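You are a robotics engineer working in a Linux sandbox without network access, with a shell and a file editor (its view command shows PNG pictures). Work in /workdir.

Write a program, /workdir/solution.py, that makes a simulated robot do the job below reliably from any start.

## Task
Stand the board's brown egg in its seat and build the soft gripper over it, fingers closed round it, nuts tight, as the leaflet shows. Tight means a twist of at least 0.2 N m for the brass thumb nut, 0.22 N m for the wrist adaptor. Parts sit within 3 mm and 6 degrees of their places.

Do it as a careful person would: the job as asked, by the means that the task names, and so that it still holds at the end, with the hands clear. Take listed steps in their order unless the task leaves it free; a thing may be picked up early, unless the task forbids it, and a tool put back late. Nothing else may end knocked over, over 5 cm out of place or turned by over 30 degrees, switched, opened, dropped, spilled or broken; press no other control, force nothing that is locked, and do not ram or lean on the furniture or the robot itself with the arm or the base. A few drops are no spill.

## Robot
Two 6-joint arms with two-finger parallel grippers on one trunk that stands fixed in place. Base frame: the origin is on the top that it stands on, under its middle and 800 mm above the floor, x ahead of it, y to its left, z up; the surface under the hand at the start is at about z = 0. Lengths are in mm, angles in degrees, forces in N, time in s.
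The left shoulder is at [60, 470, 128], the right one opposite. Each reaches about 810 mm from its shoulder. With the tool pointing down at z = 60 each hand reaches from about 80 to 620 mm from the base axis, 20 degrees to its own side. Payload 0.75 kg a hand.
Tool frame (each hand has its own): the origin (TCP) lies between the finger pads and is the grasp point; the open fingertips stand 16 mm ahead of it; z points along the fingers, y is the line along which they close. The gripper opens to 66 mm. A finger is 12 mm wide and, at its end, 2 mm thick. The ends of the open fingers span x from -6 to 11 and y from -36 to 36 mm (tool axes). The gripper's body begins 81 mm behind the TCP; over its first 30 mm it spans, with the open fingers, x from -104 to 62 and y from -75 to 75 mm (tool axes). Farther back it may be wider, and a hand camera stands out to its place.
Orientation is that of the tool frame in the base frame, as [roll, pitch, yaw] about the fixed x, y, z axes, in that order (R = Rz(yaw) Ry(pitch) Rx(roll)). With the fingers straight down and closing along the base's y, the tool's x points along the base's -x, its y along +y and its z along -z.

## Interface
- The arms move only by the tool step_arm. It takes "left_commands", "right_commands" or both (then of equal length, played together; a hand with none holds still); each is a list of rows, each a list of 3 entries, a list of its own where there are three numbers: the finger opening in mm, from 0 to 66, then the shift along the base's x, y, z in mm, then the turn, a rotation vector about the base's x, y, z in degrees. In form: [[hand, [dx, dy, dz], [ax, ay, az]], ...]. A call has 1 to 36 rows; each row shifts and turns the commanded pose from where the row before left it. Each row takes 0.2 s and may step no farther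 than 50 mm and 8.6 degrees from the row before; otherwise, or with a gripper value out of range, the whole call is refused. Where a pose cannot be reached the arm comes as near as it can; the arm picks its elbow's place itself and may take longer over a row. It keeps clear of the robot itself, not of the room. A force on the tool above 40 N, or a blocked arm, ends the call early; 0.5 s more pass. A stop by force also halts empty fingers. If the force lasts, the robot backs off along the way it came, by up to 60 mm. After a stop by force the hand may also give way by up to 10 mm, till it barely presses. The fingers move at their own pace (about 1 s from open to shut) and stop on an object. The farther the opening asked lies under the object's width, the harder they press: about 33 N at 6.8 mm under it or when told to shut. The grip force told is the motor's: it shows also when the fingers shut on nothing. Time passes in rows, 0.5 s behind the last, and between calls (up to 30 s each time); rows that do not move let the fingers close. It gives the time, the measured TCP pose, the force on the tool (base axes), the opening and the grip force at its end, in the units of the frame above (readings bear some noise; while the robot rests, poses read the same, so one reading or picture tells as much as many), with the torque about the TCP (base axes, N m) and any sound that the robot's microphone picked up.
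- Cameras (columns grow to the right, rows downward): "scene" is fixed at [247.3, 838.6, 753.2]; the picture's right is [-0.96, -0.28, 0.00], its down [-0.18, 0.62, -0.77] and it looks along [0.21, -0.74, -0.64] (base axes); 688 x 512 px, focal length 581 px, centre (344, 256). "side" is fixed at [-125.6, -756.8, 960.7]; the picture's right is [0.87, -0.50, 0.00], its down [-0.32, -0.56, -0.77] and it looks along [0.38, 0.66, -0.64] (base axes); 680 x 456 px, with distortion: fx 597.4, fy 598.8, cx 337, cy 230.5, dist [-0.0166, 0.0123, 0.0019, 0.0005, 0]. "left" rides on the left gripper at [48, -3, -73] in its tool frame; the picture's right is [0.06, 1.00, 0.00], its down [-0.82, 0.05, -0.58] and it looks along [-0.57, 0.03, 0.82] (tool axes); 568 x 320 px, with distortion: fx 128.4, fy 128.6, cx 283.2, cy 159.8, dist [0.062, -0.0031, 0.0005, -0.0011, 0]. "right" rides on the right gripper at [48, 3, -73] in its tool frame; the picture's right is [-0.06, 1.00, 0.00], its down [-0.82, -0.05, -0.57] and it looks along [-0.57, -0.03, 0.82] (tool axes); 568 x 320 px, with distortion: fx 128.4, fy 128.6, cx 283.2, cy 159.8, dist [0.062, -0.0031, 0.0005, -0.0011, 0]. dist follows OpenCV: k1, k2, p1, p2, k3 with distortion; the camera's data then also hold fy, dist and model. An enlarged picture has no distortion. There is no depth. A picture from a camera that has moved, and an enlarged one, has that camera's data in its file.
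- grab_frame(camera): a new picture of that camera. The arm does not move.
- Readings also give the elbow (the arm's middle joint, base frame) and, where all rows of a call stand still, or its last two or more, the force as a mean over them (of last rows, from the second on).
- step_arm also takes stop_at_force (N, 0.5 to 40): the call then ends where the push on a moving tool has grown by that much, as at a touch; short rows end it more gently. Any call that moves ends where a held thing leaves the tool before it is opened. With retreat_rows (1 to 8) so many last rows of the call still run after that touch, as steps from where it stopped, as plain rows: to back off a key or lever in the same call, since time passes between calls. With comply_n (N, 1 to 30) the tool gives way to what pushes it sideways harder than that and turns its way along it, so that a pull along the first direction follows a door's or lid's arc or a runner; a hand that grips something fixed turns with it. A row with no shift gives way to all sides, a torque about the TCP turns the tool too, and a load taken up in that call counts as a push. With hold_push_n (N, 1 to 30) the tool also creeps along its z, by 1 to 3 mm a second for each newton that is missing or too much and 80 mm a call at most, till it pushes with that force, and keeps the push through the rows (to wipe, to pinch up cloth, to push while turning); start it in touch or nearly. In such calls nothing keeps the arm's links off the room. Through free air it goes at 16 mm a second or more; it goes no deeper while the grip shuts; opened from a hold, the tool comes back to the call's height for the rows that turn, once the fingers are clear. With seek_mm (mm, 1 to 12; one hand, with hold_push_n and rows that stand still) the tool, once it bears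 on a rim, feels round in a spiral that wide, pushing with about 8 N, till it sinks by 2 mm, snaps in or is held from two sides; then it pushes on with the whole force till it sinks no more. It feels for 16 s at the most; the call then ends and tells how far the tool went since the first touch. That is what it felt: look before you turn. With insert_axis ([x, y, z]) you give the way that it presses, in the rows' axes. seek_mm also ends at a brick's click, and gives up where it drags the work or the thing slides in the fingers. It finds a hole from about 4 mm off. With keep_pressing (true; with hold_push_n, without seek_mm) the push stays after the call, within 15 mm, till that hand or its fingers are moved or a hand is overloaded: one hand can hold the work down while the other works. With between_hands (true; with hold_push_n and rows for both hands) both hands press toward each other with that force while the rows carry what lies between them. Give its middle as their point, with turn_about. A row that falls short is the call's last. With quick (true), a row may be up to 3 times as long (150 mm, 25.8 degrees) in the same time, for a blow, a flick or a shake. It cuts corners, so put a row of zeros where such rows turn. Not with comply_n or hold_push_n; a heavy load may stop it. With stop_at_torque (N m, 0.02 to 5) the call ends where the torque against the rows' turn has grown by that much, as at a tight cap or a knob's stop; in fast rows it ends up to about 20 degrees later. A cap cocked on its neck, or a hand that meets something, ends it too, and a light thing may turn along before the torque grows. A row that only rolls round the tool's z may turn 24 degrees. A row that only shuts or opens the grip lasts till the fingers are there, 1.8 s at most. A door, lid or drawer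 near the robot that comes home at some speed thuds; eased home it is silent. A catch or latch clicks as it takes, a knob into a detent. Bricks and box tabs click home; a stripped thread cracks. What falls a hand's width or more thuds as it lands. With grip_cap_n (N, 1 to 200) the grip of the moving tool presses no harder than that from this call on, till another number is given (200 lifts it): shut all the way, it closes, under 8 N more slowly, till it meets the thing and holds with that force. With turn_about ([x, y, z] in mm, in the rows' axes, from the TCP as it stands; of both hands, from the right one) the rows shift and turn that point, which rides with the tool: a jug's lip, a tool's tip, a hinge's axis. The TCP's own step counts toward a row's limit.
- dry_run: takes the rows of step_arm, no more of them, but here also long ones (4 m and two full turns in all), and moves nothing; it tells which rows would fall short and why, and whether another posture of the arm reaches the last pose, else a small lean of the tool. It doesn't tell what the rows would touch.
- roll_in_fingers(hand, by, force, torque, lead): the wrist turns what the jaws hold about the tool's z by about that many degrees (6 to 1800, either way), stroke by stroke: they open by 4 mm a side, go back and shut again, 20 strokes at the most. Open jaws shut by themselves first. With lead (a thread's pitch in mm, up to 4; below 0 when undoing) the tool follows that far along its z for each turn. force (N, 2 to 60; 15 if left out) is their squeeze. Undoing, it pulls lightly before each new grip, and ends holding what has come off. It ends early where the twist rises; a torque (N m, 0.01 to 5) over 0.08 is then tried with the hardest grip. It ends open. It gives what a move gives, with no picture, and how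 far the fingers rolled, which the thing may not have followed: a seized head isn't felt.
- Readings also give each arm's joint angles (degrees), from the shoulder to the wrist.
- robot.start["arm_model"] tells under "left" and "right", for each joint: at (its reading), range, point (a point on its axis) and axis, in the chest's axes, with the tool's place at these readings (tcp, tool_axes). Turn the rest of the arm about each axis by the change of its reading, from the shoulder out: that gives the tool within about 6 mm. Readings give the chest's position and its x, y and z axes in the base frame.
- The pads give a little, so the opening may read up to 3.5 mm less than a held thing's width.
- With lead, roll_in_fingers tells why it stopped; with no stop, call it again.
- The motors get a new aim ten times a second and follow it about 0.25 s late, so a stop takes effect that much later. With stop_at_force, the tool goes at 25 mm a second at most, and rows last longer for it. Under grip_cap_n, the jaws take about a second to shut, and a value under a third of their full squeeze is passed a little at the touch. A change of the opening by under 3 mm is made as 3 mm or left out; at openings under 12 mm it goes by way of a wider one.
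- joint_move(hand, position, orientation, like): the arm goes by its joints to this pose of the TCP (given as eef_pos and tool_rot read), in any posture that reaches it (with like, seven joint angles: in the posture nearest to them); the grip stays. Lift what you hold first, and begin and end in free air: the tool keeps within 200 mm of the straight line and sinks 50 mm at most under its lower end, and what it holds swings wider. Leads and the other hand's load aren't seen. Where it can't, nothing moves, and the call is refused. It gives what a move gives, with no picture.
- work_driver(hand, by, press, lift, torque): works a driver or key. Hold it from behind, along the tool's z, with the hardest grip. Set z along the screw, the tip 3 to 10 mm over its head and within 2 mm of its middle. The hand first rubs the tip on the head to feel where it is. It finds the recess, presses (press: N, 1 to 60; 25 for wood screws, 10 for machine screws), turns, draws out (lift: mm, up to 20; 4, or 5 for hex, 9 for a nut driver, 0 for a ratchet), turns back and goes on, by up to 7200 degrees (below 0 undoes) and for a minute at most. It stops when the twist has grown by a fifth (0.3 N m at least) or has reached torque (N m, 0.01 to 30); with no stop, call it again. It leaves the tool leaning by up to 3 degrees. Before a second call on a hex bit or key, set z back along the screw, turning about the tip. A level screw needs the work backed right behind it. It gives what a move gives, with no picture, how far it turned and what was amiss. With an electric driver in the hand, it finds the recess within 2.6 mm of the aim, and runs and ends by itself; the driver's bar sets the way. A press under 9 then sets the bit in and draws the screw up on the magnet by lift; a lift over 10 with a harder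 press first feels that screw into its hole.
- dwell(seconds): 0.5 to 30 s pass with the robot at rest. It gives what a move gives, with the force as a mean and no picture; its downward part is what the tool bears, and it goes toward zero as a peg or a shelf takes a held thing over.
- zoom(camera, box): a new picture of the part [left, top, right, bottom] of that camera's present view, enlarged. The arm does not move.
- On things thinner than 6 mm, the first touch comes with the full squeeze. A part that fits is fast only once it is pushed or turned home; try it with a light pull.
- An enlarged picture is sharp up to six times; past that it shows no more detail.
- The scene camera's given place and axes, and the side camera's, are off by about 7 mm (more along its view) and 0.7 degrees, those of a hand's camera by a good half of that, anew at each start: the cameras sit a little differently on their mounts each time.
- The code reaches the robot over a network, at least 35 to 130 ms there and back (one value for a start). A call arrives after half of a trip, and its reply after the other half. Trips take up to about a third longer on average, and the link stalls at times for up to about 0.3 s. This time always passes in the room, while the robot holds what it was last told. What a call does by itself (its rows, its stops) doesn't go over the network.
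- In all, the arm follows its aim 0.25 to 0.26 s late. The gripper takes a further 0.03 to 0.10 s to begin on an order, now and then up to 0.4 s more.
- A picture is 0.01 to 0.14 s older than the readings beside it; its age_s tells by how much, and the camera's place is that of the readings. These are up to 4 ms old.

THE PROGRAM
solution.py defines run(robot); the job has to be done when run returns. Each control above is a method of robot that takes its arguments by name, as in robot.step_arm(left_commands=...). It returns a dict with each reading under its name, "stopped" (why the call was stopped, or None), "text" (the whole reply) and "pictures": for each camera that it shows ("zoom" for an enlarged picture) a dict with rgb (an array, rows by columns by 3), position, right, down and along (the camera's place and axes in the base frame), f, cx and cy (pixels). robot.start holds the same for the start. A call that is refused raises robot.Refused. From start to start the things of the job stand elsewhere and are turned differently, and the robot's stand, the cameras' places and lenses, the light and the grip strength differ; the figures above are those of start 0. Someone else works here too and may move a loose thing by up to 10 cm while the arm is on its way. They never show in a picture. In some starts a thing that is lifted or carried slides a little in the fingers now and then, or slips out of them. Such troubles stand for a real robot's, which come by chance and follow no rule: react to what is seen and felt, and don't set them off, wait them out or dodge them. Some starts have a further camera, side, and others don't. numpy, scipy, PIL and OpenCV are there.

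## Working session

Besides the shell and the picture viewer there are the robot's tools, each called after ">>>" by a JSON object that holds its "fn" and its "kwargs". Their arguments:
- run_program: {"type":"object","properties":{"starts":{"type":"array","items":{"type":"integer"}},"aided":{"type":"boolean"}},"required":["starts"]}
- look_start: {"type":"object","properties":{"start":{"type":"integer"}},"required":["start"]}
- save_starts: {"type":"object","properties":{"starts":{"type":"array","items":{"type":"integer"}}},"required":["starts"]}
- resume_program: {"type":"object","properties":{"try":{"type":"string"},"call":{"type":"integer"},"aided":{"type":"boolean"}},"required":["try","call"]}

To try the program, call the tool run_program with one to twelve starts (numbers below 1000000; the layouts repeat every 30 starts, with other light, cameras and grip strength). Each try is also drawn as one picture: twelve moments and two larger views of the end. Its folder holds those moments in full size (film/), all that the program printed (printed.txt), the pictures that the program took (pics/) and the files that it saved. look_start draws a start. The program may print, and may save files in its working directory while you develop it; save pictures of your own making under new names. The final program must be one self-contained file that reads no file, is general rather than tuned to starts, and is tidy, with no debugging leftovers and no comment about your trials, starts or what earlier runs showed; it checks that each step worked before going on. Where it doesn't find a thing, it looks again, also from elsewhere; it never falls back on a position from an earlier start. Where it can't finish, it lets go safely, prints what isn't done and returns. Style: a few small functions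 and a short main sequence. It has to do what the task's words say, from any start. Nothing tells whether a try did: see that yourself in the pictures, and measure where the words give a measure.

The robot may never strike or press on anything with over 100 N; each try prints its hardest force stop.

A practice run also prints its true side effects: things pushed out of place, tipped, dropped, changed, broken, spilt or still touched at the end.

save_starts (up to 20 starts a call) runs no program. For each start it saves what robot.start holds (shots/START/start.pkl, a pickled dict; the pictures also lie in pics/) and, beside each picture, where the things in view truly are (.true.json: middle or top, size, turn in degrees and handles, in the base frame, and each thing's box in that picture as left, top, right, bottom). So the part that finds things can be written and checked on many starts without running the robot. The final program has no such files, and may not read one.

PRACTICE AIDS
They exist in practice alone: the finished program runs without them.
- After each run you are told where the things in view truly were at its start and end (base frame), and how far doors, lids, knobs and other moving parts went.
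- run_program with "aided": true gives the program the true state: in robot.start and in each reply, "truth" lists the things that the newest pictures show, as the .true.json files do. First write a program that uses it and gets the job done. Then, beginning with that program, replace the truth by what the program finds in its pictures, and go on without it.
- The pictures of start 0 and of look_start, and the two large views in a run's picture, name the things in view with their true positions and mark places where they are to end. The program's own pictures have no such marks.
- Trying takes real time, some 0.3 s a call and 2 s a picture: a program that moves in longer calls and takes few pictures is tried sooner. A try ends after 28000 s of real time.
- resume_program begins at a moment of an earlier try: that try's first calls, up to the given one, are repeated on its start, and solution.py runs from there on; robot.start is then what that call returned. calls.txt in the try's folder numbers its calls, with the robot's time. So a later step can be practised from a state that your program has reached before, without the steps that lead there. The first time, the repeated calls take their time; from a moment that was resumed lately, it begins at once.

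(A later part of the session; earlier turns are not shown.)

```bash
cd /workdir; cat src/i_handling.py
```

```text
# ---------------------------------------------------------------------------------------------- handling

RACK_WAY = pose(at=np.array([(-46, 0, 2), (0, 0, 2), (0, 0, 0)]))
STEP, SNUG, TIGHT, SHUT = 7.5, .22, .44, 4
BACKS = np.array([0, 8, 20, 35, 50, 75, 100, 130])


class Site(namedtuple('Site', 'base way')):
    """A place for a part, as the last of a way of poses in the frame of a thing."""

    def world(self):
        return self.base.world() @ self.way

    def axis(self):
        """The direction of the way's last stretch."""
        return unit(np.diff(self.world()[-2:, :3, 3], axis=0)[0])

    def tolerance(self):
        return np.r_[.4 + .8 * abs(self.axis() @ self.world()[-1, :3, :3]), 1.5, 1.5, 2]

    def matching(self, part):
        """The same site, turned as nearly like the part as its symmetry allows."""
        offsets = twist(inv(self.world()[-1] @ part.kind.symmetry) @ part.world())
        return Site(self.base, self.way @ part.kind.symmetry[norm(offsets[:, 3:], axis=1).argmin()])

    def gap(self, part):
        return move(self.matching(part).world()[-1], part.shape.middle) - part.centre()

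    def shortfall(self, part):
        return self.gap(part) @ self.axis()

    def misfit(self, part):
        """How far a part is from this place, in mm and in degrees."""
        offset = inv(self.matching(part).world()[-1]) @ part.world()
        return norm(self.gap(part)), angle(offset[:3, 2], Z) if part.kind.round else norm(twist(offset)[3:])

    def holds(self, part):
        """Whether a part has gone so far in that it stays."""
        aside = norm(np.cross(self.gap(part), self.axis()))
        return -9 < self.shortfall(part) < part.kind.caught and aside < 4 and self.misfit(part)[1] < 20


def backed(tools, distance):
    """Tool poses drawn back between the fingers' own line and straight up."""
    y, z = tools[..., :3, 1], tools[..., :3, 2]
    return frame(np.eye(3), np.multiply.outer(distance, unit(Z - y * y[..., 2:] - z))) @ tools


def standoffs(arm, tools, clearance, least, slack=0):
    """From how far back the tool poses are best approached, and at what cost. A cramped standoff costs more."""
    backs, costs, tight = np.zeros(len(tools)), np.full(len(tools), np.inf), np.zeros(len(tools))
    left = np.arange(len(tools))
    for back in BACKS:
        q = arm.joints(backed(tools[left], back))
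        play = np.minimum(leeway(q), (HIGH[2] - q[:, 2]) / 5) + slack / 3
        left, play, room = left[play > 1], play[play > 1], clearance(q[play > 1]) + slack
        left, play, room = (values[room > .3 + .03 * back] for values in (left, play, room))
        tight[left] = np.maximum(tight[left], (2 + .1 * back) / (room + .5) + 8 / (play + 2))
        free = (room > 15) & (back >= least)
        cost = tight[left] + back / 100 + np.where(free, 0, 10 if back >= 20 else np.inf)
        backs[left[cost < costs[left]]] = back
        costs[left], left = np.minimum(costs[left], cost), left[~free]
    return backs, costs


def reach(cell, arm, part, T, tools, opening, slack=0):
    """Standoffs and costs of these poses of the tool round the part, if that lay at T."""
    found, usable = np.full((2, len(tools)), np.inf), tools[:, 2, 2] < .3
    clearance = cell.clearance(arm, opening, [part], [(part.shape, T)], laden=False)
    found[:, usable] = standoffs(arm, tools[usable], clearance, 50, slack)
    return found


def way_costs(cell, arm, part, way, grips, opening, slack=0, turns=None):
    """The costs of turns and grips for a part that is led along a way of poses, and taken or let go at the last."""
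    held = combine(part.kind.symmetry if turns is None else turns, grips)
    costs = reach(cell, arm, part, way[-1], way[-1] @ held, opening, slack)[1]
    clearance = cell.clearance(arm, part.kind.width, [part], laden=False)
    for T in way[:-1]:
        costs[np.isfinite(costs)] += .5 * standoffs(arm, T @ held[np.isfinite(costs)], clearance, 0, slack)[1]
    return costs.reshape(-1, len(grips))


def rack_sites(cell, part):
    """The free slots of the rack, for a finger that faces either way."""
    others = [inv(cell.board.world()) @ other.world() for other in cell.parts if other is not part]
    return [Site(cell.board, RACK_WAY @ pose((0, 0, yaw), (x - yaw / 25, y, 122)))
            for x, y in RACK_SLOTS if all(norm(T[:3, 3] - (x, y, 122)) > 25 for T in others) for yaw in (0, 180)]


def board_sites(cell, part, turns):
    """Sites on free stretches of the board, for a part in any of these turns."""
    spots = move(cell.board.world(), grid(rect(-95, 130, -270, 280), 15, 9))
    others = np.vstack([move(t.world(), t.shape.points) for t in cell.things() if t is not part])
    room = norm(spots[:, None, :2] - others[others[:, 2] > BOARD_TOP + 3, :2], axis=2).min(1) - part.kind.size
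    room[cell.hidden(spots, spots.mean(0) + 9000 * Z, [part])] = -1
    turns = turns @ pose(at=-part.shape.middle)
    turns = along(Z, BOARD_TOP - move(turns, part.kind.shape.points)[..., 2].min(1)) @ turns
    worth, places = np.minimum(room, 60) - .03 * norm(spots - part.centre(), axis=1) - 99 * (room < 8), []
    while len(places) < len(turns) or len(places) < 5 * len(turns) and worth.max() > -30:
        best = spots[worth.argmax()]
        places += list(pose(at=best * (1, 1, 0)) @ turns)
        worth[norm(spots - best, axis=1) < 110] = -999
    return [Site(cell.board, inv(cell.board.world()) @ along(Z, [12, 0]) @ T) for T in places]


def resting_sites(cell, part):
    """Sites where a part would lie still, to be taken up anew."""
    if part.kind.shape is FINGER:
        return rack_sites(cell, part)
    lying = about(Z, np.arange(0, 360, 45)) @ about(Y, 90)
    return board_sites(cell, part, np.r_[pose()[None], lying] if part.kind.round else about(Z, np.arange(0, 120, 20)))


def way_in(cell, part, site):
    """The poses that lead to where a part is, in its own frame: along its slot or pin if it is in one.

    A finger that hangs askew in the rack is set straight on the way.
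    """
    for other in [site] + rack_sites(cell, part) * (part.kind.shape is FINGER):
        way, (off, askew) = other.world()[:, :3, 3], other.misfit(part)
        if off < min(norm(way[0] - way[-1]) + 15, 30) and (other is site or askew < 90):
            end = part.world() if other is site or askew < 6 else other.world()[-1]
            return np.r_[inv(part.world()) @ pose(at=way[:-1] - way[-1]) @ end, [pose()]]
    return pose()[None]


def plans(cell, part, site):
    """Ever more painstaking plans: the cost, the arm and grip to take a part with, and the site to take it to next.

    In the second it may be put down on the way. In the third the fingers may open less, and close on it askew.
    In the fourth they reach less far round it.
    """
    def costs(way, opening, turns):
        return np.array([way_costs(cell, arm, part, way, grips, opening, 0, turns) for arm in cell.arms])

    def taking(opening):
        """A part that is in its site already is set right there, in the grip in which it is taken."""
        staying = costs(site.matching(part).world(), kind.ajar, turns) if site.holds(part) else 0
        return np.maximum(costs(start, opening, turns), staying)

    def best():
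        own = kind.costs + 2 * grips[:, 2, 2] + 5 + 2 * cell.whim(2, len(grips))
        table = np.array([first.min(1)] + ends)
        hops = (table[:, None] + table + own).reshape(len(table), len(table), -1)
        total, after = dijkstra(hops.min(2), indices=1, return_predecessors=True)
        after = max(after[0], 1)
        side, k = divmod(hops[0, after].argmin(), len(grips))
        return total[0], cell.arms[side], turns[first[side, :, k].argmin()] @ grips[k], sites[after - 1], part

    kind, start, turns, grips = part.kind, part.world() @ way_in(cell, part, site), part.kind.symmetry, part.kind.grips
    first, sites, ends = taking(kind.gape), [site], [costs(site.world(), kind.ajar, turns).min(1)]
    yield best()
    sites += resting_sites(cell, part)
    ends += [costs(other.world(), kind.gape, turns[::1 + kind.round]).min(1) + 2 * part.hops for other in sites[1:]]
    yield best()
    turns = pivot(kind.waist * Z, ASKEW) if kind.round else turns
    for penalty in (0, 10):
        first = taking(kind.ajar) + 20 * norm(turns[:, 2:3, :2], axis=2) + penalty
        yield best()
        grips = pose(at=grips[:, :3, 2] * (-2.5, -2.5, 0)) @ grips


def easiest(cell, parts, site):
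    """The plan for the part that is easiest to bring to a site."""
    options = []
    for enough, more in zip((16, 19, 35, np.inf), zip(*[plans(cell, part, site) for part in parts])):
        options += more
        best = min(options, key=lambda option: option[0])
        if best[0] < enough:
            return best[1:]
    raise Setback(f'no hand gets at the {parts[0].kind.name}')


def opening_for(cell, arm, part, tool):
    """The fingers open well clear of a part if there is room for that."""
    roomy = cell.clearance(arm, part.kind.gape, [part], laden=False)(arm.joints(tool)) > .3
    return part.kind.gape if roomy else part.kind.ajar


def approach(cell, part, arm, grip, fast=False, opening=None):
    """Brings the open fingers round a part, at this pose of the tool in the part's frame. A loose part must show."""
    planned = part.world() @ grip
    opening = opening or opening_for(cell, arm, part, planned)
    back = reach(cell, arm, part, part.world(), planned[None], opening, 1)[0, 0] or 20
    arm.set_jaws(opening)
    cell.go(arm, arm.joints(backed(planned, back)))
    part.sure &= fast
    stops = [back] + [stop for stop in (45, 18) if stop < back - 15] + [0]
    for stop, after in zip(stops, stops[1:]):
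        view = cell.look(arm, part.centre(), part.kind.size + 14)
        if cell.observe(part, view, .53, NUDGED) is False and not fast:
            raise Setback(f'the {part.kind.name} is not where it was')
        if cell.clearance(arm, opening, [part])(arm.joints(part.world() @ grip)) < -3:
            raise Setback(f'there is no room round the {part.kind.name}')
        arm.glide(inv(grip), *backed(part.world() @ grip, [stop, after]) @ inv(grip))
    return back


def pinch(part, arm, grip, tolerance=(1, 1, 1, 2, 2, 2)):
    """Shuts the fingers on a part. Gives the lag of the joints before that."""
    arm.settle(inv(grip), part.world(), np.array(tolerance), 5)
    if norm(arm.error(pose(at=PINCH), part.world() @ grip @ pose(at=PINCH))[:3]) > 5:
        raise Setback(f'the hand does not get round the {part.kind.name}')
    lag, arm.girth = arm.lag, part.kind.girth(grip)
    arm.set_jaws(0, part.kind.squeeze)
    if not arm.gripping() or arm.width > arm.girth + 2 + part.kind.width * abs(grip[2, 1]):
        raise Setback(f'the fingers missed the {part.kind.name}')
    return lag


def pick(cell, part, arm, grip):
    """Takes hold of a part. Tells how far to draw back with it."""
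    part.rescues, back = 0, approach(cell, part, arm, grip)
    pinch(part, arm, grip)
    cell.belief.adopt(part, arm)
    askew = abs(grip[2, 1]) * norm(grip[:2, 1])
    part.local[1, 3] -= move(part.local, move(grip, PINCH))[1]
    arm.load, part.sure = cell.belief.reset(part, part.drift(1) + part.kind.doubt(0, 50 * askew)), True
    return back


def draw_out(cell, arm, site, back=40):
    """Takes the held part out of where it lies."""
    part = arm.load
    way = part.world() @ way_in(cell, part, site)[::-1]
    for start, goal in zip(way, way[1:]):
        arm.glide(part.local, start, goal, 8)
    arm.glide(pose(), arm.world(), backed(arm.world(), back), 20)
    check_load(cell, arm)


def check_load(cell, arm, view=None):
    """Sees how the held part lies in the fingers. Soft parts are squashed between them."""
    part, kind = arm.load, arm.load.kind
    if kind.soft:
        share = (arm.width + .3 + min(kind.squeeze / 33, 1)) / arm.girth
        part.shape = Squashed(kind.shape, part.local[1, :3], np.clip(share, .7, 1))
    view = view or cell.snap(arm.camera, part.centre(), kind.size + 10)
    if not arm.gripping() or cell.observe(part, view, .5, (.2, 2, 5)) is False and part.sure:
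        part.sure = False
        raise Setback(f'the {kind.name} has slipped')


def bring(cell, arm, site):
    """Carries the held part to the last stretch of a site's way. Gives the site, turned to suit the hand."""
    part, grip = arm.load, inv(arm.load.local)
    costs = way_costs(cell, arm, part, site.world(), grip[None], part.kind.ajar, slack=3)
    if np.isinf(costs.min()):
        raise Setback(f'the {part.kind.name} lies wrongly in the fingers')
    site = Site(site.base, site.way @ part.kind.symmetry[costs.argmin()])
    tool = site.world()[0] @ grip
    back = standoffs(arm, tool[None], cell.clearance(arm), 20 * (len(site.way) < 3), 3)[0][0]
    back = back or 60 * (len(site.way) < 3)
    cell.go(arm, arm.joints(backed(tool, back)))
    for k in range(2):
        cell.bearings(cell.snap(arm.camera))
        watch(cell, arm, site)
        way = site.world() @ inv(part.local)
        way = np.r_[backed(way[0], [back, 15, 0] if len(way) < 3 else [back, 0]), way[1:-1]] @ part.local
        arm.glide(part.local, *way[k:k + 2])
    return site


def watch(cell, arm, site, camera=None):
    """Looks at the held part and at the place that it is to go to. Tells whether that place was seen."""
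    part = arm.load
    ends = np.array([part.centre(), move(site.world()[-1], part.shape.middle)])
    view = cell.snap(camera or arm.camera, ends.mean(0), norm(ends[0] - ends[1]) / 2 + part.kind.size + 8)
    if camera is None:
        check_load(cell, arm, view)
        return cell.review(view, site.base)
    return cell.review(view, site.base) and cell.observe(part, view, .62, (0, .7))


def let_go(cell, arm, part):
    """Opens the fingers, and draws them back without brushing the part."""
    tool = arm.world()
    arm.set_jaws(opening_for(cell, arm, part, tool))
    arm.glide(pose(), tool, backed(tool, 6), 3.5)
    back = standoffs(arm, tool[None], cell.clearance(arm, without=[part]), 50, 3)[0][0] or 30
    arm.glide(pose(), *backed(tool, [6, back]), 15)


def release(cell, arm, parent):
    """Leaves the held part on a thing."""
    part, arm.load = arm.load, None
    part.shape, part.sure = part.kind.shape, False
    cell.belief.adopt(part, parent)
    cell.belief.jolt(part, 2)
    let_go(cell, arm, part)


def put_down(cell, arm, site):
    """Leaves the held part at a resting site. A squashed finger must swell first, or it would fall through the rack."""
    part, site, racked = arm.load, bring(cell, arm, site), len(site.way) == len(RACK_WAY)
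    goal = pose(at=2 * racked * Z) @ site.world()[-1]
    arm.glide(part.local, part.world(), pose(at=2 * Z) @ goal, 6)
    arm.settle(part.local, goal, np.array([1, 1 - racked / 2, .7, 2, 2, 2]), 3 + 3 * racked)
    if racked:
        arm.set_jaws(0, 4)
    release(cell, arm, site.base)
    part.sure, part.hops = racked, part.hops + 1


def fetch(cell, part, site):
    """Brings a part to a site, with as many changes of grip as that needs. Gives the arm, and the site as turned."""
< truncated lines 308-347 >
...eld part stands exactly before the last stretch of its way."""
    for k in range(3):
        if not watch(cell, arm, site):
            cell.bearings(cell.snap(arm.camera))
        for camera in cell.fixed:
            watch(cell, arm, site, camera)
        if k and abs(arm.error(arm.load.local, site.world()[-2]) / site.tolerance()).max() < 1.3:
            return
        arm.settle(arm.load.local, site.world()[-2], site.tolerance())


def enter(arm, site, depth=5.5, gate=0):
    """Feeds the held part forward, keeping it on its line. Tells whether it got that deep.

    If it strays from the line before it is through the gate, it goes back to start again.
    """
    start, axis, aim = site.world()[-2], site.axis(), 0
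    for _ in range(12 + 3 * gate):
        error = arm.error(arm.load.local, start)
        sunk, astray = error[:3] @ (axis @ start[:3, :3]), abs(error[2]) > 1 and aim < gate + 1
        if gate and astray:
            aim = -.5
        elif sunk > depth:
            return True
        else:
            aim = min(max(aim, sunk) + 1.5, sunk + np.clip((4 - arm.bearing(axis)) / 2, -1, 3.5))
        arm.correct(arm.load.local, pose(at=aim * axis) @ start, site.tolerance())
    return False


def insert(cell, arm, site, forces=(3,)):
    """Pushes the held part home ever harder, or till it snaps in. It feels for the opening if it bears on a rim."""
    part, snaps = arm.load, arm.snaps
    for _ in range(3):
        if not site.holds(part):
            align(cell, arm, site)
            if not enter(arm, site):
                arm.feel(site.axis(), 3, 3)
        for force in forces:
            if arm.snaps == snaps:
                arm.press(site.axis(), min(force + 2 * min(cell.mishaps, 3), 30))
        arm.ease(site.axis())
        cell.belief.jolt(site.base)
        watch(cell, arm, site)
        if site.holds(part):
            return
        arm.glide(part.local, part.world(), site.world()[-2], 5)
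    raise Setback(f'the {part.kind.name} does not go home')


def nestle(cell, arm, site):
    """Stands the egg in its seat."""
    align(cell, arm, site)
    for share in (.4, .7, 1):
        arm.correct(arm.load.local, site.world()[0] @ along(Z, -10 * share), site.tolerance())
    arm.press(-Z, 2)


def drive(cell, arm, site):
    """Drives a finger along its slot till it is home or stalls. The stand gives way, so only the pictures tell."""
    part, left, stalls = arm.load, site.shortfall(arm.load), 0
    while stalls < 2 and left > 1:
        for stride in np.linspace(0, min(left + 1, 8), 3)[1:]:
            arm.correct(part.local, site.world()[-1] @ along(X, left - stride), site.tolerance())
        cell.belief.jolt(site.base, 3)
        for camera in cell.fixed + [None]:
            watch(cell, arm, site, camera)
        before, left = left, site.shortfall(part)
        stalls += before - left < stride / 3


def slide(cell, arm, site):
    """Slides a finger into its slot. If it catches, it is tried a little higher and lower."""
    part = arm.load
    for height in (0, .9, -.9, 0, 1.8, -1.8, 2.7):
        line = Site(site.base, site.way @ along(Z, height))
        if not site.holds(part):
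            mouth = Site(site.base, line.way @ along(X, -3.7 * part.local[1, 0] ** 2))
            align(cell, arm, mouth)
            enter(arm, mouth, 7, 4)
        drive(cell, arm, line)
        if site.shortfall(part) < 2.5 and site.holds(part):
            return
        arm.glide(part.local, part.world(), site.world()[-2], 5)
        cell.belief.jolt(site.base, 3)
    raise Setback('the finger does not go into its slot')


def best_touch(cell, thing, point):
    """The arm, and the pose of its nearly shut hand in a thing's frame, to push on a point along that frame's -x."""
    ways = combine(about(Z, range(-50, 51, 25)), about(Y, range(-150, -89, 15)))
    touches, tips = combine(ways, about(Z, [0, 90, 180, 270])) @ pose(at=-PINCH), hand_spheres(SHUT)[:, :3]
    touches = pose(at=point - np.outer(move(touches, tips[tips[:, 2] > 10])[..., 0].min(1), X)) @ touches
    ready = thing.world() @ along(X, 5) @ touches
    costs = np.array([reach(cell, arm, thing, thing.world(), ready, SHUT)[1] for arm in cell.arms])
    if np.isinf(costs.min()):
        raise Setback('no fingertip gets there')
    side, k = divmod(np.argmin(costs + touches[:, 0, 2] + cell.whim(len(touches))), len(touches))
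    return cell.arms[side], touches[k]


def poke(cell, finger):
    """Pushes a fitted finger to the end of its slot."""
    arm, touch = best_touch(cell, finger, (10.7, 0, 8))
    back = approach(cell, finger, arm, along(X, 5) @ touch, True, SHUT)
    start, goal = finger.world() @ along(X, 5), finger.site.world()[-1] @ along(X, -1.5)
    arm.glide(inv(touch), start, goal, 2)
    arm.settle(inv(touch), goal, np.array([.7, 2, 2, 3, 3, 3]), 2)
    finger.local = finger.site.way[-1]
    cell.belief.jolt(finger.parent, 2)
    arm.glide(inv(touch), goal, start, 4)
    arm.glide(pose(), arm.world(), backed(arm.world(), back), 15)


def draw_board(cell):
    """Draws the rack's end of the board a little nearer, to make room for what lies behind it."""
    board = cell.board
    arm, touch = best_touch(cell, board, (126, -255, 105))
    arm.set_jaws(SHUT)
    cell.go(arm, arm.joints(board.world() @ along(X, 10) @ touch))
    cell.drawn = True
    for shift in (-18, -18, -18, 12):
        arm.glide(inv(touch), arm.world() @ inv(touch), board.world() @ along(X, shift), 4)
        cell.belief.jolt(board, 20)
        cell.regain()
    for part in cell.parts:
        part.sure &= part.parent is not cell.mat


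def best_stroke(cell, arm, part):
    """The best clockwise stroke of a hand round a threaded part: its worth, and the grips along it."""
    clearance, options = cell.clearance(arm, part.kind.gape, [part]), []
    for lean in (0, -10, 10, -17, 17, -24, 24, -32, 32, -40, 40):
        grip = pose((0, 180 - lean, 0), (part.kind.waist + 1) * Z) @ pose(at=(not lean) * 2 * X - PINCH)
        grips = about(Z, -np.arange(0, 720, STEP)) @ grip
        q = arm.joints(part.world() @ grips)
        good = (leeway(q) > 3) & (clearance(q) > 3) & (abs(q - np.roll(q, 1, 0)).max(1) < 25)
        run = 0
        for k in range(len(q)):
            run = min(run + 1, 41) * good[k]
            options.append(((run - 1) / (1 + (lean / 17) ** 2), grips[k + 1 - run:k + 1]))
    return max(options, key=lambda option: option[0])


def wind(arm, held, axis, degrees, **options):
    """Turns a frame held by the hand clockwise about the z of another, and leads it onto that axis."""
    start = inv(axis) @ arm.world() @ held
    shares = np.linspace(0, 1, round(degrees / STEP) + 1)[1:]
    off = np.r_[start[:2, 3], .3 + degrees / 330, twist(swing(Z, start[:3, 2]))[3:]]
    path = axis @ untwist(-np.outer(shares, off)) @ pivot(start[:3, 3], about(Z, -degrees * shares)) @ start
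    return arm.send(arm.joints(path @ inv(held)), **options)


def tighten(arm, axis):
    """Turns on in small steps till the twist is well over what is asked, friction and all. Gives its peak."""
    twists = [0]
    while len(twists) < 12 and max(twists) < TIGHT:
        turned_on = arm.joints(axis @ about(Z, -2) @ inv(axis) @ arm.world())
        arm.follow(np.array([arm.q, turned_on]), np.array([arm.lag, arm.lag]))
        twists.append(arm.torque[2])
        if len(twists) > 4 and max(twists[-2:]) < max(SNUG, max(twists) - .08):
            break
    return max(twists)


def keep_track(cell, arm, part):
    """Sees where the stand has got to with a threaded part on it. How that part is turned does not matter."""
    view, before = cell.snap(arm.camera, part.centre(), 50), part.world()
    if not (cell.review(view) or cell.regain()):
        raise Setback('the stand has moved')
    part.local = part.local @ about(Z, twist(inv(part.world()) @ before)[5])
    cell.observe(part, view, .55)


def regrip(cell, arm, part, grips):
    """Opens the fingers, turns them back well above what lies under the part, and shuts them on it again."""
    astray = arm.moored * norm(move(inv(part.world()) @ arm.world(), PINCH)[:2])
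    arm.set_jaws(part.kind.gape)
    if astray > 4.5:
        cell.belief.jolt(part.parent, astray)
        keep_track(cell, arm, part)
    way = grips[:effort(arm.q, arm.joints(part.world() @ grips)).argmin() + 1:2][::-1]
    lifts = np.minimum(3.5 * np.arange(len(way))[::-1], 7)
    arm.send(arm.joints(part.world() @ along(Z, lifts) @ way), rest=1, quick=True)
    keep_track(cell, arm, part)
    arm.lag, arm.moored, part.sure = pinch(part, arm, grips[0], (1.3, 1.3, 2, 3, 3, 5)), True, True


def stroke(arm, part, home, steps, longest):
    """Turns a part on by so many steps, some at a time, and draws it toward home. Gives the twist at the end."""
    axis = part.world()
    held = inv(arm.world()) @ axis
    axis[:2, 3] += np.clip((home - axis)[:2, 3] / 3, -1, 1)
    for share in np.array_split(range(steps), steps // longest + 1):
        stopped = wind(arm, held, axis, STEP * len(share), stop_at_torque=.1)
        if not arm.gripping():
            raise Setback(f'the fingers have slipped off the {part.kind.name}')
        part.local = part.local @ along(Z, -1.1 * STEP * len(share) / 360)
        peak = tighten(arm, axis) if stopped or arm.torque[2] > SNUG else 0
        if peak > SNUG + .03:
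            break
    return peak


def screw(cell, part, site):
    """Runs a threaded part down to its place and tightens it. The stand may turn along at the end."""
    cell.belief.reset(part, spread(.3, .3, 1.5, 1, 1, 0))
    (_, grips), arm = max([(best_stroke(cell, arm, part), arm) for arm in cell.arms], key=lambda o: o[0][0])
    steps, home, peak, enough = len(grips) - 1, inv(cell.board.world()) @ part.world(), 0, TIGHT - .06
    k = standoffs(arm, part.world() @ grips, cell.clearance(arm, part.kind.gape), 50)[1].argmin()
    approach(cell, part, arm, grips[k], fast=True)
    for _ in range(600 // steps):
        regrip(cell, arm, part, grips)
        if peak > SNUG + .03:
            peak, enough = tighten(arm, part.world()), enough - .02
        else:
            peak = stroke(arm, part, cell.board.world() @ home, steps, 13 if site.shortfall(part) > 2 else 6)
        cell.belief.loosen(part, spread(.1, .1, .4, .2, .2, 0))
        cell.belief.jolt(part.parent, .6)
        if peak > SNUG + .03:
            cell.belief.loosen(cell.stand, loose(inv(cell.stand.world()) @ part.world(), (1, 1, 0), (0, 0, 5)))
        if peak > enough:
            return let_go(cell, arm, part)
    raise Setback(f'the {part.kind.name} does not get tight')


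def tamp(cell, part, site):
    """Presses a part down evenly, with a fingertip on either side of its middle."""
    (grips, _), = pinches([17 * Z], range(-30, 31, 10), 0, range(0, 360, 30))
    costs = [reach(cell, arm, part, part.world(), part.world() @ grips, part.kind.gape)[1] for arm in cell.arms]
    side, k = divmod(np.argmin(costs + 8 * grips[:, 2, 2] + cell.whim(len(grips))), len(grips))
    arm = cell.arms[side]
    approach(cell, part, arm, grips[k], fast=True)
    for force in (3, 14 + 4 * min(cell.mishaps, 3)):
        arm.press(site.axis(), force)
    arm.ease(site.axis())
    cell.belief.jolt(part, 2)
    let_go(cell, arm, part)


# -------------------------------------------------------------------------------------- minding the egg

EGG_SEATED, EGG_PIVOT, SHOULDER_HEIGHT, SHOULDER_RADIUS = 31.7 * Z, 24 * Z, 41, 17.9


def upright(egg):
    """The pose that the egg has when it is rolled upright in its seat."""
    T = egg.world()
    return pivot(move(T, EGG_PIVOT), swing(T[:3, 2], egg.parent.world()[:3, 2])) @ T


def leans(cell, egg, limit):
    """Whether the egg leans by more than a limit. It is looked at from as many sides as it takes to tell."""
    egg.local[:3, 3] += EGG_SEATED + EGG_PIVOT - move(egg.local, EGG_PIVOT)
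    cell.belief.reset(egg, loose(EGG_PIVOT, .6, (5, 5, 0)))
    views, seen = [], []
    for camera in cell.fixed + [None] * 3:
        centre = move(egg.world(), 36 * Z)
        views.append(cell.snap(camera, centre, 100) if camera else cell.examine(centre, 50, views, [egg], (40, 52, 64)))
        cell.review(views[-1])
        if cell.observe(egg, views[-1], .6):
            seen.append(views[-1])
        tilt = angle(egg.local[:3, 2], Z)
        doubt = np.linalg.eigvalsh(cell.belief.doubt(egg, egg.parent)[3:5, 3:5])[1] ** .5
        if len(seen) > 1 and (doubt < 1.1 or tilt + 1.5 * doubt < limit):
            break
    egg.sure = len(seen) > 1 and bool(endwise(egg, seen) > -5)
    return tilt > limit


def cradles(opening):
    """Tool poses, in the frame of an egg, with which the two fingertips just touch its shoulder from one side."""
    touch = pose(at=(-np.sqrt(SHOULDER_RADIUS ** 2 - opening ** 2 / 4), 0, SHOULDER_HEIGHT))
    corners = np.array([pose(at=(-9, 0, -15.25)), about(Z, 180) @ pose(at=(.8, 0, -15.25))])
    return combine(combine(THREEFOLD, touch @ about(Y, np.arange(85, 126, 5))), corners)


def nudge(cell, egg, past):
    """Nudges the egg from the side toward which it leans to a little past upright, and holds it till it has settled."""
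    options = []
    for arm, opening in product(cell.arms, (28, 31, 34)):
        tools = cell.stand.world() @ pose(at=EGG_SEATED) @ cradles(opening)
        room = cell.clearance(arm, opening, [egg])
        costs = standoffs(arm, tools @ along(Z, -8), room, 50)[1] + 6 / room(arm.joints(tools)).clip(1e-3, 6)
        aside = angle(tools[:, :3, 2] * (1, 1, 0), egg.world()[:3, 2] * (-1, -1, 0))
        costs += (aside - np.degrees(np.arcsin(opening / 2 / SHOULDER_RADIUS)) + 5).clip(0) / 1.5 + opening / 3
        costs += 99 * (leeway(arm.joints(tools)) < 1) + cell.whim(len(costs))
        options.append((costs.min(), arm, opening, tools[costs.argmin()]))
    cost, arm, opening, tool = min(options, key=lambda option: option[0])
    if cost > 70:
        raise Setback('no hand gets at the egg')
    grip = inv(upright(egg)) @ tool
    back = approach(cell, egg, arm, inv(egg.world()) @ tool @ along(Z, -8), True, opening)
    cell.observe(egg, cell.look(arm, egg.centre(), 45), .6)
    goal, ready = pose(at=past) @ upright(egg), upright(egg) @ grip @ along(Z, -8)
    arm.glide(inv(grip), ready @ inv(grip), goal, 2.5)
    arm.settle(pose(at=PINCH), goal @ grip @ pose(at=PINCH), np.array([.5, .4, .4, 2, 2, 2]), 6)
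    arm.read(cell.robot.dwell(seconds=12))
    egg.local = inv(egg.parent.world()) @ upright(egg)
    arm.glide(pose(), goal @ grip, ready, 3)
    arm.glide(pose(), ready, backed(ready, back), 12)


def right_egg(cell, egg):
    """Should the egg lean between the gripper's fingers, it is nudged back, farther each time it still leans."""
    past = np.zeros(3)
    for _ in range(4):
        if not leans(cell, egg, 5.2 + .2 * min(cell.mishaps, 3)):
            return
        past -= egg.world()[:3, 2] * (8, 8, 0)
        nudge(cell, egg, past)
    raise Setback('the egg still leans')
```

```bash
cd /workdir; sed -n 305,350p src/i_handling.py; cat src/j_job.py
```

```text
def fetch(cell, part, site):
    """Brings a part to a site, with as many changes of grip as that needs. Gives the arm, and the site as turned."""
    for _ in range(4):
        inside, (arm, grip, stop, _) = site.holds(part), easiest(cell, [part], site)
        back = pick(cell, part, arm, grip)
        if inside and stop is site:
            return arm, site.matching(part)
        draw_out(cell, arm, site, back)
        if stop is site:
            return arm, bring(cell, arm, site)
        put_down(cell, arm, stop)
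        if not part.sure:
            confirm(cell, part)
    raise Setback(f'the {part.kind.name} does not come into a useful grip')


def unload(cell, arm, site):
    """Empties a hand after a setback. The part is put down, unless it is in its site or won't come away."""
    part = arm.load
    arm.set_jaws(0)
    if arm.width < 1.5:
        arm.load = None
        return strike_off(cell, part)
    part.rescues += 1
    if part.sure and site.holds(part) or part.rescues > 2:
        return release(cell, arm, site.base)
    part.sure, arm.girth = part.sure and arm.gripping(), min(arm.girth, arm.width + 2)
    draw_out(cell, arm, site)
    hanging = board_sites(cell, part, about(Z, np.arange(0, 360, 45)) @ about(Y, 180) @ frame(part.local[:3, :3], 0 * Z))
    lifted = [[Site(other.base, along(Z, lift) @ other.way) for other in hanging] for lift in (0, 5, 12, 25)]
    for sites in [resting_sites(cell, part) * part.sure] + lifted:
        costs = [way_costs(cell, arm, part, other.world(), inv(part.local)[None], part.kind.gape).min() + cell.whim()
                 for other in sites]
        if np.isfinite(costs).any():
            return put_down(cell, arm, sites[np.argmin(costs)])
    raise Setback(f'there is no room for the {part.kind.name}')


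# ---------------------------------------------------------------------------------------------- fitting

def align(cell, arm, site):
    """Looks and corrects till the held part stands exactly before the last stretch of its way."""
    for k in range(3):
        if not watch(cell, arm, site):
            cell.bearings(cell.snap(arm.camera))
# ----------------------------------------------------------------------------------------------- the job

TRIES = 8


def look_round(cell, centre, reach):
    """Surveys the ground round a point, and adds the parts found there."""
    search(cell, cell.survey(spots_near(cell, centre, reach, 30) + 8 * Z), spots_near(cell, centre, reach, 4))


def begin(cell):
    cell.find_station()
    for slot in RACK_SLOTS:
        finger = Part(cell, KINDS['finger'], cell.board.world() @ pose(at=(*slot, 122)))
        cell.belief.reset(finger, finger.kind.doubt((3, 3, .3), 5)).sure = True
    for arm in cell.arms:
        cell.go(arm, PARKED)
    look_round(cell, cell.board.world()[:3, 3], 400)
    cell.belief.adopt(cell.mat, None)
    cell.begun = True


def loose_parts(cell, kind):
    """The parts of a kind that are still to be fitted. If none is known, they are looked for."""
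    for centre, reach in [(place, 130) for other, place in cell.refuted if other is kind][-1:] + [
            (cell.board.world()[:3, 3], 520), (None, None)]:
        parts = [part for part in cell.parts if part.kind is kind and not part.placed]
        if kind.shape is EGG:
            parts = [egg for egg in parts if norm(egg.local[:2, 3] - SPARE_EGG) > 35]
        if parts:
            return parts
        if reach:
            look_round(cell, centre, reach)
    raise Setback(f'no {kind.name} is to be seen')


def choose(cell, kind, site):
    """The part to fit next: one that has got to the site already, or else the easiest."""
    parts = loose_parts(cell, kind)
    places = move(inv(cell.board.world()), np.array([part.centre() for part in parts]))
    if cell.mishaps % 2 and not cell.drawn and within(BEHIND_RACK, places).all():
        draw_board(cell)
    parts = [part for part in parts if norm(site.gap(part)) < 30] or parts
    part = easiest(cell, parts, site)[-1] if len(parts) > 1 else parts[0]
    if not part.sure:
        confirm(cell, part)
    return part


def assume_in(cell, part, site):
    """Takes a part to be on the line of its site, as far in as it was felt to go."""
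    T = pose(at=-max(site.shortfall(part), 0) * site.axis()) @ site.world()[-1]
    part.parent, part.local, part.site, part.sure = site.base, inv(site.base.world()) @ T, site, False
    cell.belief.reset(part, part.kind.doubt(1.5, 2.5))


def close_views(cell, part, count):
    """Close pictures of a fitted part: from where the working hand stands, and then from ever other sides."""
    arm, views = max(cell.arms, key=lambda arm: effort(arm.q, PARKED)), []
    for _ in range(count):
        centre, radius = part.centre(), part.kind.size + 25
        views.append(cell.examine(centre, radius, views, [part]) if views else cell.look(arm, centre, radius))
        cell.review(views[-1], part.parent)
        yield views[-1]


def sits_right(cell, part):
    """Whether a part sits in its place, as seen from several sides if need be."""
    if part.shape is EGG:
        return not leans(cell, part, 3.5 + cell.mishaps / 2) and part.sure
    seen = []
    for k, view in enumerate(close_views(cell, part, 4)):
        if cell.observe(part, view, .57, NUDGED):
            seen.append(view)
            allowed = (1.2, 3) if k == 0 else (2, 4.5) if cell.mishaps < 2 else (2.7, 5.5)
            if np.less(part.site.misfit(part), allowed).all() and endwise(part, seen) > 5:
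                return True
    part.sure = len(seen) > 1 and bool(endwise(part, seen) > 5)
    return False


def keep_home(cell, fingers):
    """Work on the barbs may drag a finger outward. Then it is pushed back to the end of its slot."""
    for finger in fingers:
        for _ in range(2):
            cell.belief.loosen(finger, spread(2, .3, .3, .5, .5, 1))
            for view in close_views(cell, finger, 3):
                if cell.observe(finger, view, .57) and cell.belief.doubt(finger, finger.parent)[0, 0] < .3:
                    break
            if finger.site.shortfall(finger) < 1.3 + cell.mishaps / 2:
                break
            poke(cell, finger)


def recover(cell):
    """Leaves both hands empty and clear after a setback, and finds board and stand again."""
    cell.regain()
    for arm in cell.arms:
        if arm.load is not None:
            unload(cell, arm, cell.site)
        elif cell.clearance(arm)(arm.q) < 10:
            arm.set_jaws(max(arm.width + 8, arm.opening))
            arm.glide(pose(), arm.world(), backed(arm.world(), 20), 10)


def persist(cell, step, failure):
    """Tries a step till it works, and puts things in order after each setback."""
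    for cell.mishaps in range(TRIES):
        try:
            if cell.mishaps:
                recover(cell)
            return step()
        except Exception as trouble:
            print(f'Once more: {trouble}.')
    raise Setback(failure)


def fit(cell, name, base, way, skill, finish=None, prepare=None):
    """Fits one part and checks it. Some parts are set on by the skill, and finished after letting go."""
    def attempt():
        if prepare:
            prepare()
        part = choose(cell, KINDS[name], site)
        if not (finish and site.holds(part)):
            arm, turned_site = fetch(cell, part, site)
            skill(cell, arm, turned_site)
            release(cell, arm, base)
        assume_in(cell, part, site)
        if finish:
            finish(cell, part, site)
        if not sits_right(cell, part):
            raise Setback(f'the {name} does not sit right')
        part.placed = True
        return part

    site = cell.site = Site(base, way)
    return persist(cell, attempt, f'the {name} is not fitted')


def build(cell):
    stand, gently = cell.stand, partial(insert, forces=[2])
    seat_egg = partial(fit, cell, 'egg', stand, along(Z, [38, 31.7]), nestle)
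    fit(cell, 'seat', stand, along(Z, [25, 12]), insert)
    egg = seat_egg()
    palm = fit(cell, 'palm', stand, along(Z, [177, 152]), insert)
    for post in POSTS:
        fit(cell, 'nut', stand, pose(at=(*post, 0)) @ along(Z, [177, 160]), gently, screw)
    egg.placed = persist(cell, lambda: sits_right(cell, egg), 'the egg is not to be seen')
    if not egg.placed:  # it creeps in its seat while the nuts are turned
        egg = seat_egg()
    slot = pose(at=np.array([(82, 0, 8.7), (69, 0, 8.7), (40, 0, 8.7)]))
    fingers = [fit(cell, 'finger', palm, about(Z, bearing) @ slot, slide) for bearing in (60, -60, 180)]
    for finger in fingers:
        fit(cell, 'ring', finger, along(Z, [38, 16]), insert)
    fit(cell, 'manifold', palm, about(Z, 60) @ along(Z, [61, 32.5]), partial(insert, forces=[4, 8]), tamp,
        lambda: keep_home(cell, fingers))
    adaptor = fit(cell, 'adaptor', palm, along(Z, [61, 44.5]), gently, screw)
    fit(cell, 'coupling', adaptor, along(Z, [48, 33]), partial(insert, forces=[7, 18, 24, 30]))
    persist(cell, lambda: right_egg(cell, egg), 'the egg is not upright')


def withdraw(cell):
    """Leaves the hands empty and parked, as far as that can be done."""
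    for cell.mishaps in range(5):
        try:
            if cell.mishaps or any(arm.load for arm in cell.arms):
                recover(cell)
            for arm in cell.arms:
                cell.go(arm, PARKED)
            return
        except Exception as trouble:
            print(f'Not parked yet: {trouble}.')


def run(robot):
    cell = Cell(robot)
    try:
        begin(cell)
        build(cell)
    except Setback as trouble:
        print(f'Not finished: {trouble}, and the leaflet\'s later steps are not done.')
    withdraw(cell)
```

```bash
cd /workdir; cat src/h_parts.py; cat dev/eggfin.py
```

```text
# ------------------------------------------------------------------------------------------- loose parts

PINCH = np.array([4.1, 0, 15.25])
ANY_WAY = swing(Z, directions(48))
FACE_UP = combine(swing(Z, np.r_[[Z], np.c_[arc(.4, 0, 288, step=72), np.ones(5)]]), about(Z, np.arange(0, 120, 12)))
FALLEN = combine(combine(about(Z, np.arange(0, 360, 15)), about(Y, [75, 90, 105])), about(Z, [0, 90, 180, 270]))
ASKEW = combine(about(Z, np.arange(0, 360, 7.5)), about(X, [0, -8, 8, -16, 16, -25, 25]))
ROUND, THREEFOLD, ALL_ROUND = about(Z, np.arange(0, 360, 15)), about(Z, [0, 120, 240]), np.arange(-180, 180, 10)


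def pinches(points, leans, depth=4, spins=(0,), cost=0):
    """Tool poses that close along y on these points, leaning from straight above, each with a cost."""
    tools, costs = [], []
    for rank, point in enumerate(points):
        for lean in leans:
            past = depth * max(abs(np.sin(np.radians(lean))), .25)
            tools.append(about(Z, spins) @ pose((0, 180 - lean, 0), point) @ pose(at=past * Z - PINCH))
            costs += [cost + .6 * rank] * len(spins)
    return [(np.vstack(tools), np.array(costs))]


def face_pinches(height):
    """Tool poses that close on the two ends of a round part, whose middle is at this height."""
    (tools, costs), = pinches(np.outer((0, 4, -4), X), [0], spins=(0, 180), cost=2)
    return [(along(Z, height) @ about(X, 90) @ tools, costs)]


def finger_pinches():
    """A finger is best held by its head, so that the hand's camera sees that from the side. The barb may do."""
    (tools, costs), = pinches([7 * Z, 10 * Z], range(-70, 71, 10), spins=(0, 90, 180, 270))
    costs = costs + (3 - angle((tools @ GAZE)[:, :3, 3], Z) / 15).clip(0)
    return [(tools, costs)] + pinches([27 * Z], range(-50, 51, 10), spins=range(0, 360, 15), cost=12)


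class Kind:
    """What parts of one kind look like, and how they can be held.

    They are spotted as patches of a tint. A token is what tells their two ends apart. A part that is less than
    caught mm from its place stays there when it is let go.
    """

    def __init__(self, name, shape, count, tint, patch, width, squeeze, grips, caught, symmetry=ROUND, poses=None,
                 token=None, soft=False):
        self.name, self.shape, self.count, self.tint, self.patch = name, shape, count, tint, patch
        self.width, self.squeeze, self.caught, self.symmetry = width, squeeze, caught, symmetry
        self.token, self.soft, self.round, self.gape, self.ajar = token, soft, len(symmetry) > 3, width + 11, width + 5
        self.grips, self.costs = map(np.concatenate, zip(*grips))
        self.waist, self.size = .46 * min(shape.points[:, 2].max(), 33), 30 if shape is FINGER else shape.radius
        self.poses = (ANY_WAY if self.round else FACE_UP) @ pose(at=-shape.middle) if poses is None else poses

    def doubt(self, shift, turn):
        return loose(self.shape.middle, shift, np.broadcast_to(turn, 3) * (1, 1, not self.round))

    def girth(self, grip):
        """The width on which a grip closes."""
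        if self.shape is not FINGER:
            return self.width if abs(grip[2, 1]) < .7 else np.ptp(self.shape.points[:, 2])
        return 8 if move(grip, PINCH)[2] > 16 else abs(grip[:2, 1]) @ (21.4, 27)


KINDS = {kind.name: kind for kind in [
    Kind('palm', PALM, 1, 'white', 32, 18, 200, pinches([19 * Z], range(-45, 46, 15), spins=range(0, 120, 15)), 10,
         THREEFOLD),
    Kind('manifold', MANIFOLD, 1, 'white', 22, 22, 200, pinches([(32, 0, 6), (32, 0, 8)], range(-40, 41, 10)), 7,
         THREEFOLD),
    Kind('egg', EGG, 2, 'shell', 24, 43, 15, pinches([26 * Z], [*ALL_ROUND, 75, 85], 5), 3, token=EGG),
    Kind('seat', SEAT, 1, 'black', 19, 36, 10, pinches(np.outer((20, 23, 16), Z), [*ALL_ROUND, 65, 75]), 5,
         token=SEAT_FOOT, soft=True),
    Kind('adaptor', ADAPTOR, 1, 'metal', 21, 42, 22, pinches(np.outer((13, 22), Z), ALL_ROUND), 9.5),
    Kind('coupling', COUPLING, 1, 'blue', 9, 16, 200, pinches(np.outer((19, 21), Z), ALL_ROUND, 3.5), 7),
    Kind('nut', NUT, 3, 'brass', 12, 25.5, 32, pinches(np.outer((10, 11.5, 8.5), Z), ALL_ROUND, 3.5) + face_pinches(7.5), 9.5),
    Kind('ring', RING, 3, 'blue', 8, 16, 3, pinches(np.outer((5, 6.5, 7.5), Z), ALL_ROUND, 3) + face_pinches(5), 11,
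         np.r_[ROUND, ROUND @ pivot(5 * Z, about(X, 180))], soft=True),
    Kind('finger', FINGER, 3, 'brass', 8, 27, 200, finger_pinches(), 14, pose()[None], FALLEN @ along(Z, -25),
         soft=True)]}


class Part(Thing):
    def __init__(self, cell, kind, T):
        super().__init__(kind.shape, T)
        self.kind, self.site, self.sure, self.hops, self.rescues = kind, None, False, 0, 0
        self.placed = False
        self.lay(cell, T, kind.doubt(3, 5))

    def lay(self, cell, T, doubt):
        """Counts the part among those that lie loose, at this pose."""
        self.parent = cell.support(move(T, self.shape.middle))
        self.local = inv(self.parent.world()) @ T
        cell.parts.append(cell.belief.reset(self, doubt))

    def centre(self):
        return move(self.world(), self.shape.middle)

    def drift(self, scale):
        """A held part may slide or turn between the fingers. A fitted one has only a little play."""
        if not isinstance(self.parent, Arm):
            return self.kind.doubt(*scale * np.array((.1, .1) if self.placed else (.8, 1.5)))
        keep = np.diag([1, 1, 1, 1, 1, not self.kind.round]) * scale
        return keep @ loose(inv(self.local) @ pose(at=PINCH), (1.2, .2, 1.2), (2, 4, 2)) @ keep


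def spots_near(cell, centre, reach, step):
    """Points on table, mat and board round a point, as far as things may lie."""
    spots = grid(rect(-320, 320, -420, 420), step)
    on_board = within(BOARD_EDGE, move(inv(cell.board.world()) @ cell.mat.world(), spots))
    spots[:, 2] = np.select([on_board, within(MAT_EDGE, spots)], [0, -8], -23)
    spots = move(cell.mat.world(), spots)
    return spots[norm((spots - centre)[:, :2], axis=1) < reach]


def proposals(kind, views, spots):
    """The places, best first, where the views show patches of a kind's tint and size."""
    centres = spots + min(kind.patch, kind.shape.middle[2]) * Z
    shown = [view.shows(spots + 14 * Z) for view in views]
    scores = sum(seen * view.patches(kind.tint, centres, kind.patch) for view, seen in zip(views, shown))
    scores = scores / (np.sum(shown, 0) + .4)
    while scores.max() > .1:
        best = centres[scores.argmax()]
        yield best
        scores[norm(centres - best, axis=1) < 1.8 * kind.patch] = 0


def best_views(views, centre, count=3):
    """The few views that show a point best, from different sides."""
    probes, chosen = centre + 6 * directions(9), []
    views = [(view, view.shows(probes).mean()) for view in views]
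    for _ in range(count):
        worth = [seen * scale_of([view], centre) ** .5 * min([40] + [
            angle(view.pose[:3, 3] - centre, other.pose[:3, 3] - centre) for other in chosen]) for view, seen in views]
        if max(worth) > .1:
            chosen.append(views[np.argmax(worth)][0])
    return chosen


def candidates(cell, kind, views, spots, count):
    """Fits of a kind in the likeliest places, best first."""
    views, found = [cell.refresh(view) for view in views], []
    for centre in islice(proposals(kind, views, spots), count):
        chosen = best_views(views, centre)
        if chosen:
            found.append(identify(kind.shape, kind.poses, centre, chosen))
    return sorted(found, key=lambda item: -item[0])


def search(cell, views, spots):
    """Adds the parts that are still unaccounted for, as far as these views show them."""
    for kind in KINDS.values():
        missing = kind.count - sum(part.kind is kind for part in cell.parts)
        refuted, found = [place for other, place in cell.refuted if other is kind], []
        for evidence, fit, _ in candidates(cell, kind, views, spots, (missing + 3 + len(refuted[-3:])) * (missing > 0)):
            centre = move(fit.pose, kind.shape.middle)
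            found.append((evidence * .4 ** sum(norm(centre - place) < 12 for place in refuted), centre, fit.pose))
        for evidence, centre, T in sorted(found, key=lambda item: -item[0]):
            apart = all(norm(centre - part.centre()) > .6 * (kind.patch + part.kind.patch) for part in cell.parts)
            if missing and evidence > .8 and apart:
                Part(cell, kind, T)
                missing -= 1


def end_for_end(kind, T):
    return T @ pivot(kind.shape.middle, about(X, 180))


def endwise(part, views):
    """How much better the views agree with a part as it is believed to lie than with the same part end for end."""
    kind, total = part.kind, 0
    if kind.token is None:
        return np.inf
    for view in views:
        for sign, T in ((1, part.world()), (-1, end_for_end(kind, part.world()))):
            T = refine(kind.shape, T, kind.doubt(2, 2), [view], part).pose
            fit = refine(kind.token, T, kind.doubt(.3, .3), [view], part, (1.5, 1))
            total += sign * (fit.score - .5) * fit.seen
    return total


def strike_off(cell, part):
    cell.parts.remove(part)
    cell.refuted.append((part.kind, part.centre()))


def level(cell, part):
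    """A round part that nearly stands on one of its ends does so exactly."""
    axis = part.local[:3, 2]
    if part.kind.round and abs(axis[2]) > .99 and part.centre()[2] < BOARD_TOP + part.shape.radius + 3:
        part.local = pivot(move(part.local, part.shape.middle), swing(axis, np.sign(axis[2]) * Z)) @ part.local
        cell.belief.reset(part, part.kind.doubt(1, .7))


def best_fit(cell, kind, views, centre, poses=()):
    """The best fit of a kind near a point, also in these likely poses, and how much it looks like that kind."""
    found = candidates(cell, kind, views, spots_near(cell, centre, 15 + kind.patch, 2), 2)
    found.append(identify(kind.shape, pose(at=-centre) @ poses if len(poses) else kind.poses, centre, views))
    return max(found, key=lambda item: item[0])[1:]


def is_coupling(cell, ring, views):
    """The coupling's collar looks like a ring. Tells whether that is what was fitted, and notes it if so."""
    kind, centre = KINDS['coupling'], move(ring.pose, RING.middle)
    fit, _ = best_fit(cell, kind, views, centre)
    merits = [(other.score - .5) * other.seen ** .5 for other in (fit, ring)]
    if merits[0] < merits[1] or norm(move(fit.pose, COUPLING.middle) - centre) > 14:
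        return False
    cell.parts[:] = [part for part in cell.parts if part.kind is not kind]
    Part(cell, kind, fit.pose)
    return True


def confirm(cell, part):
    """Looks at a loose part closely from two sides, or more if its ends look alike. If it isn't there, it is struck off."""
    kind, T, centre, views = part.kind, part.world(), part.centre(), []
    strike_off(cell, part)
    for _ in range(2):
        views.append(cell.examine(centre, kind.size + 18, views))
    fit, likeness = best_fit(cell, kind, views, centre, np.array([T, end_for_end(kind, T)]))
    if kind.shape is RING and (is_coupling(cell, fit, views) or fit.score < .64) or fit.score < .52 or likeness < .3:
        raise Setback(f'the {kind.name} is not where it was seen')
    cell.refuted.pop()
    part.lay(cell, fit.pose, kind.doubt(1.5, 2.5))
    while len(views) < 5 and abs(endwise(part, views)) < 8:
        views.append(cell.examine(centre, kind.size + 18, views, [part]))
    if endwise(part, views) < 0:
        part.local = end_for_end(kind, part.local)
    cell.observe(part, views[-1])
    level(cell, part)
    part.sure = True


from planall import *
import sol
def final(st, upto=99):
    c = setup(st); n=[0]
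    def fit(cell, name, base, way, *a, **k):
        parts = [p for p in c.parts if p.kind.name == name and not p.placed]
        n[0]+=1
        if n[0]>upto: return base
        if name=='egg': parts=[e for e in parts if norm((inv(c.board.world())@e.world())[:2,3]-SPARE_EGG)>35]
        if not parts: return base
        p = parts[0]; p.parent, p.local, p.placed = base, way[-1], True
        return p
    sol.fit = fit; sol.right_egg = sol.persist = lambda *a: True; sol.build(c); return c
if __name__=='__main__':
  for st in map(int, sys.argv[2:]):
    c = final(st, int(sys.argv[1])); egg=[p for p in c.parts if p.kind.name=='egg' and p.placed][0]
    out=[]
    for arm in c.arms:
        best=[]
        for h in (28,34,40):
          for depth in (0,3):
            P=[(y,l) for y in range(0,360,5) for l in list(range(-90,-29,5))+list(range(30,91,5))]
            G=np.array([about(Z,y)@pose((0,180-l,0),h*Z)@pose(at=depth*Z-PINCH) for y,l in P])
            q=arm.joints(egg.world()@G); ok=leeway(q)>1
            room=np.full(len(G),-99.); room[ok]=c.clearance(arm,48,[egg])(q[ok])
            k=room.argmax(); best.append((round(room[k],1),h,depth,P[k], int((room>1).sum())))
        out.append(max(best))
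    print(st, c.board.local[:2,3], out, flush=True)
```

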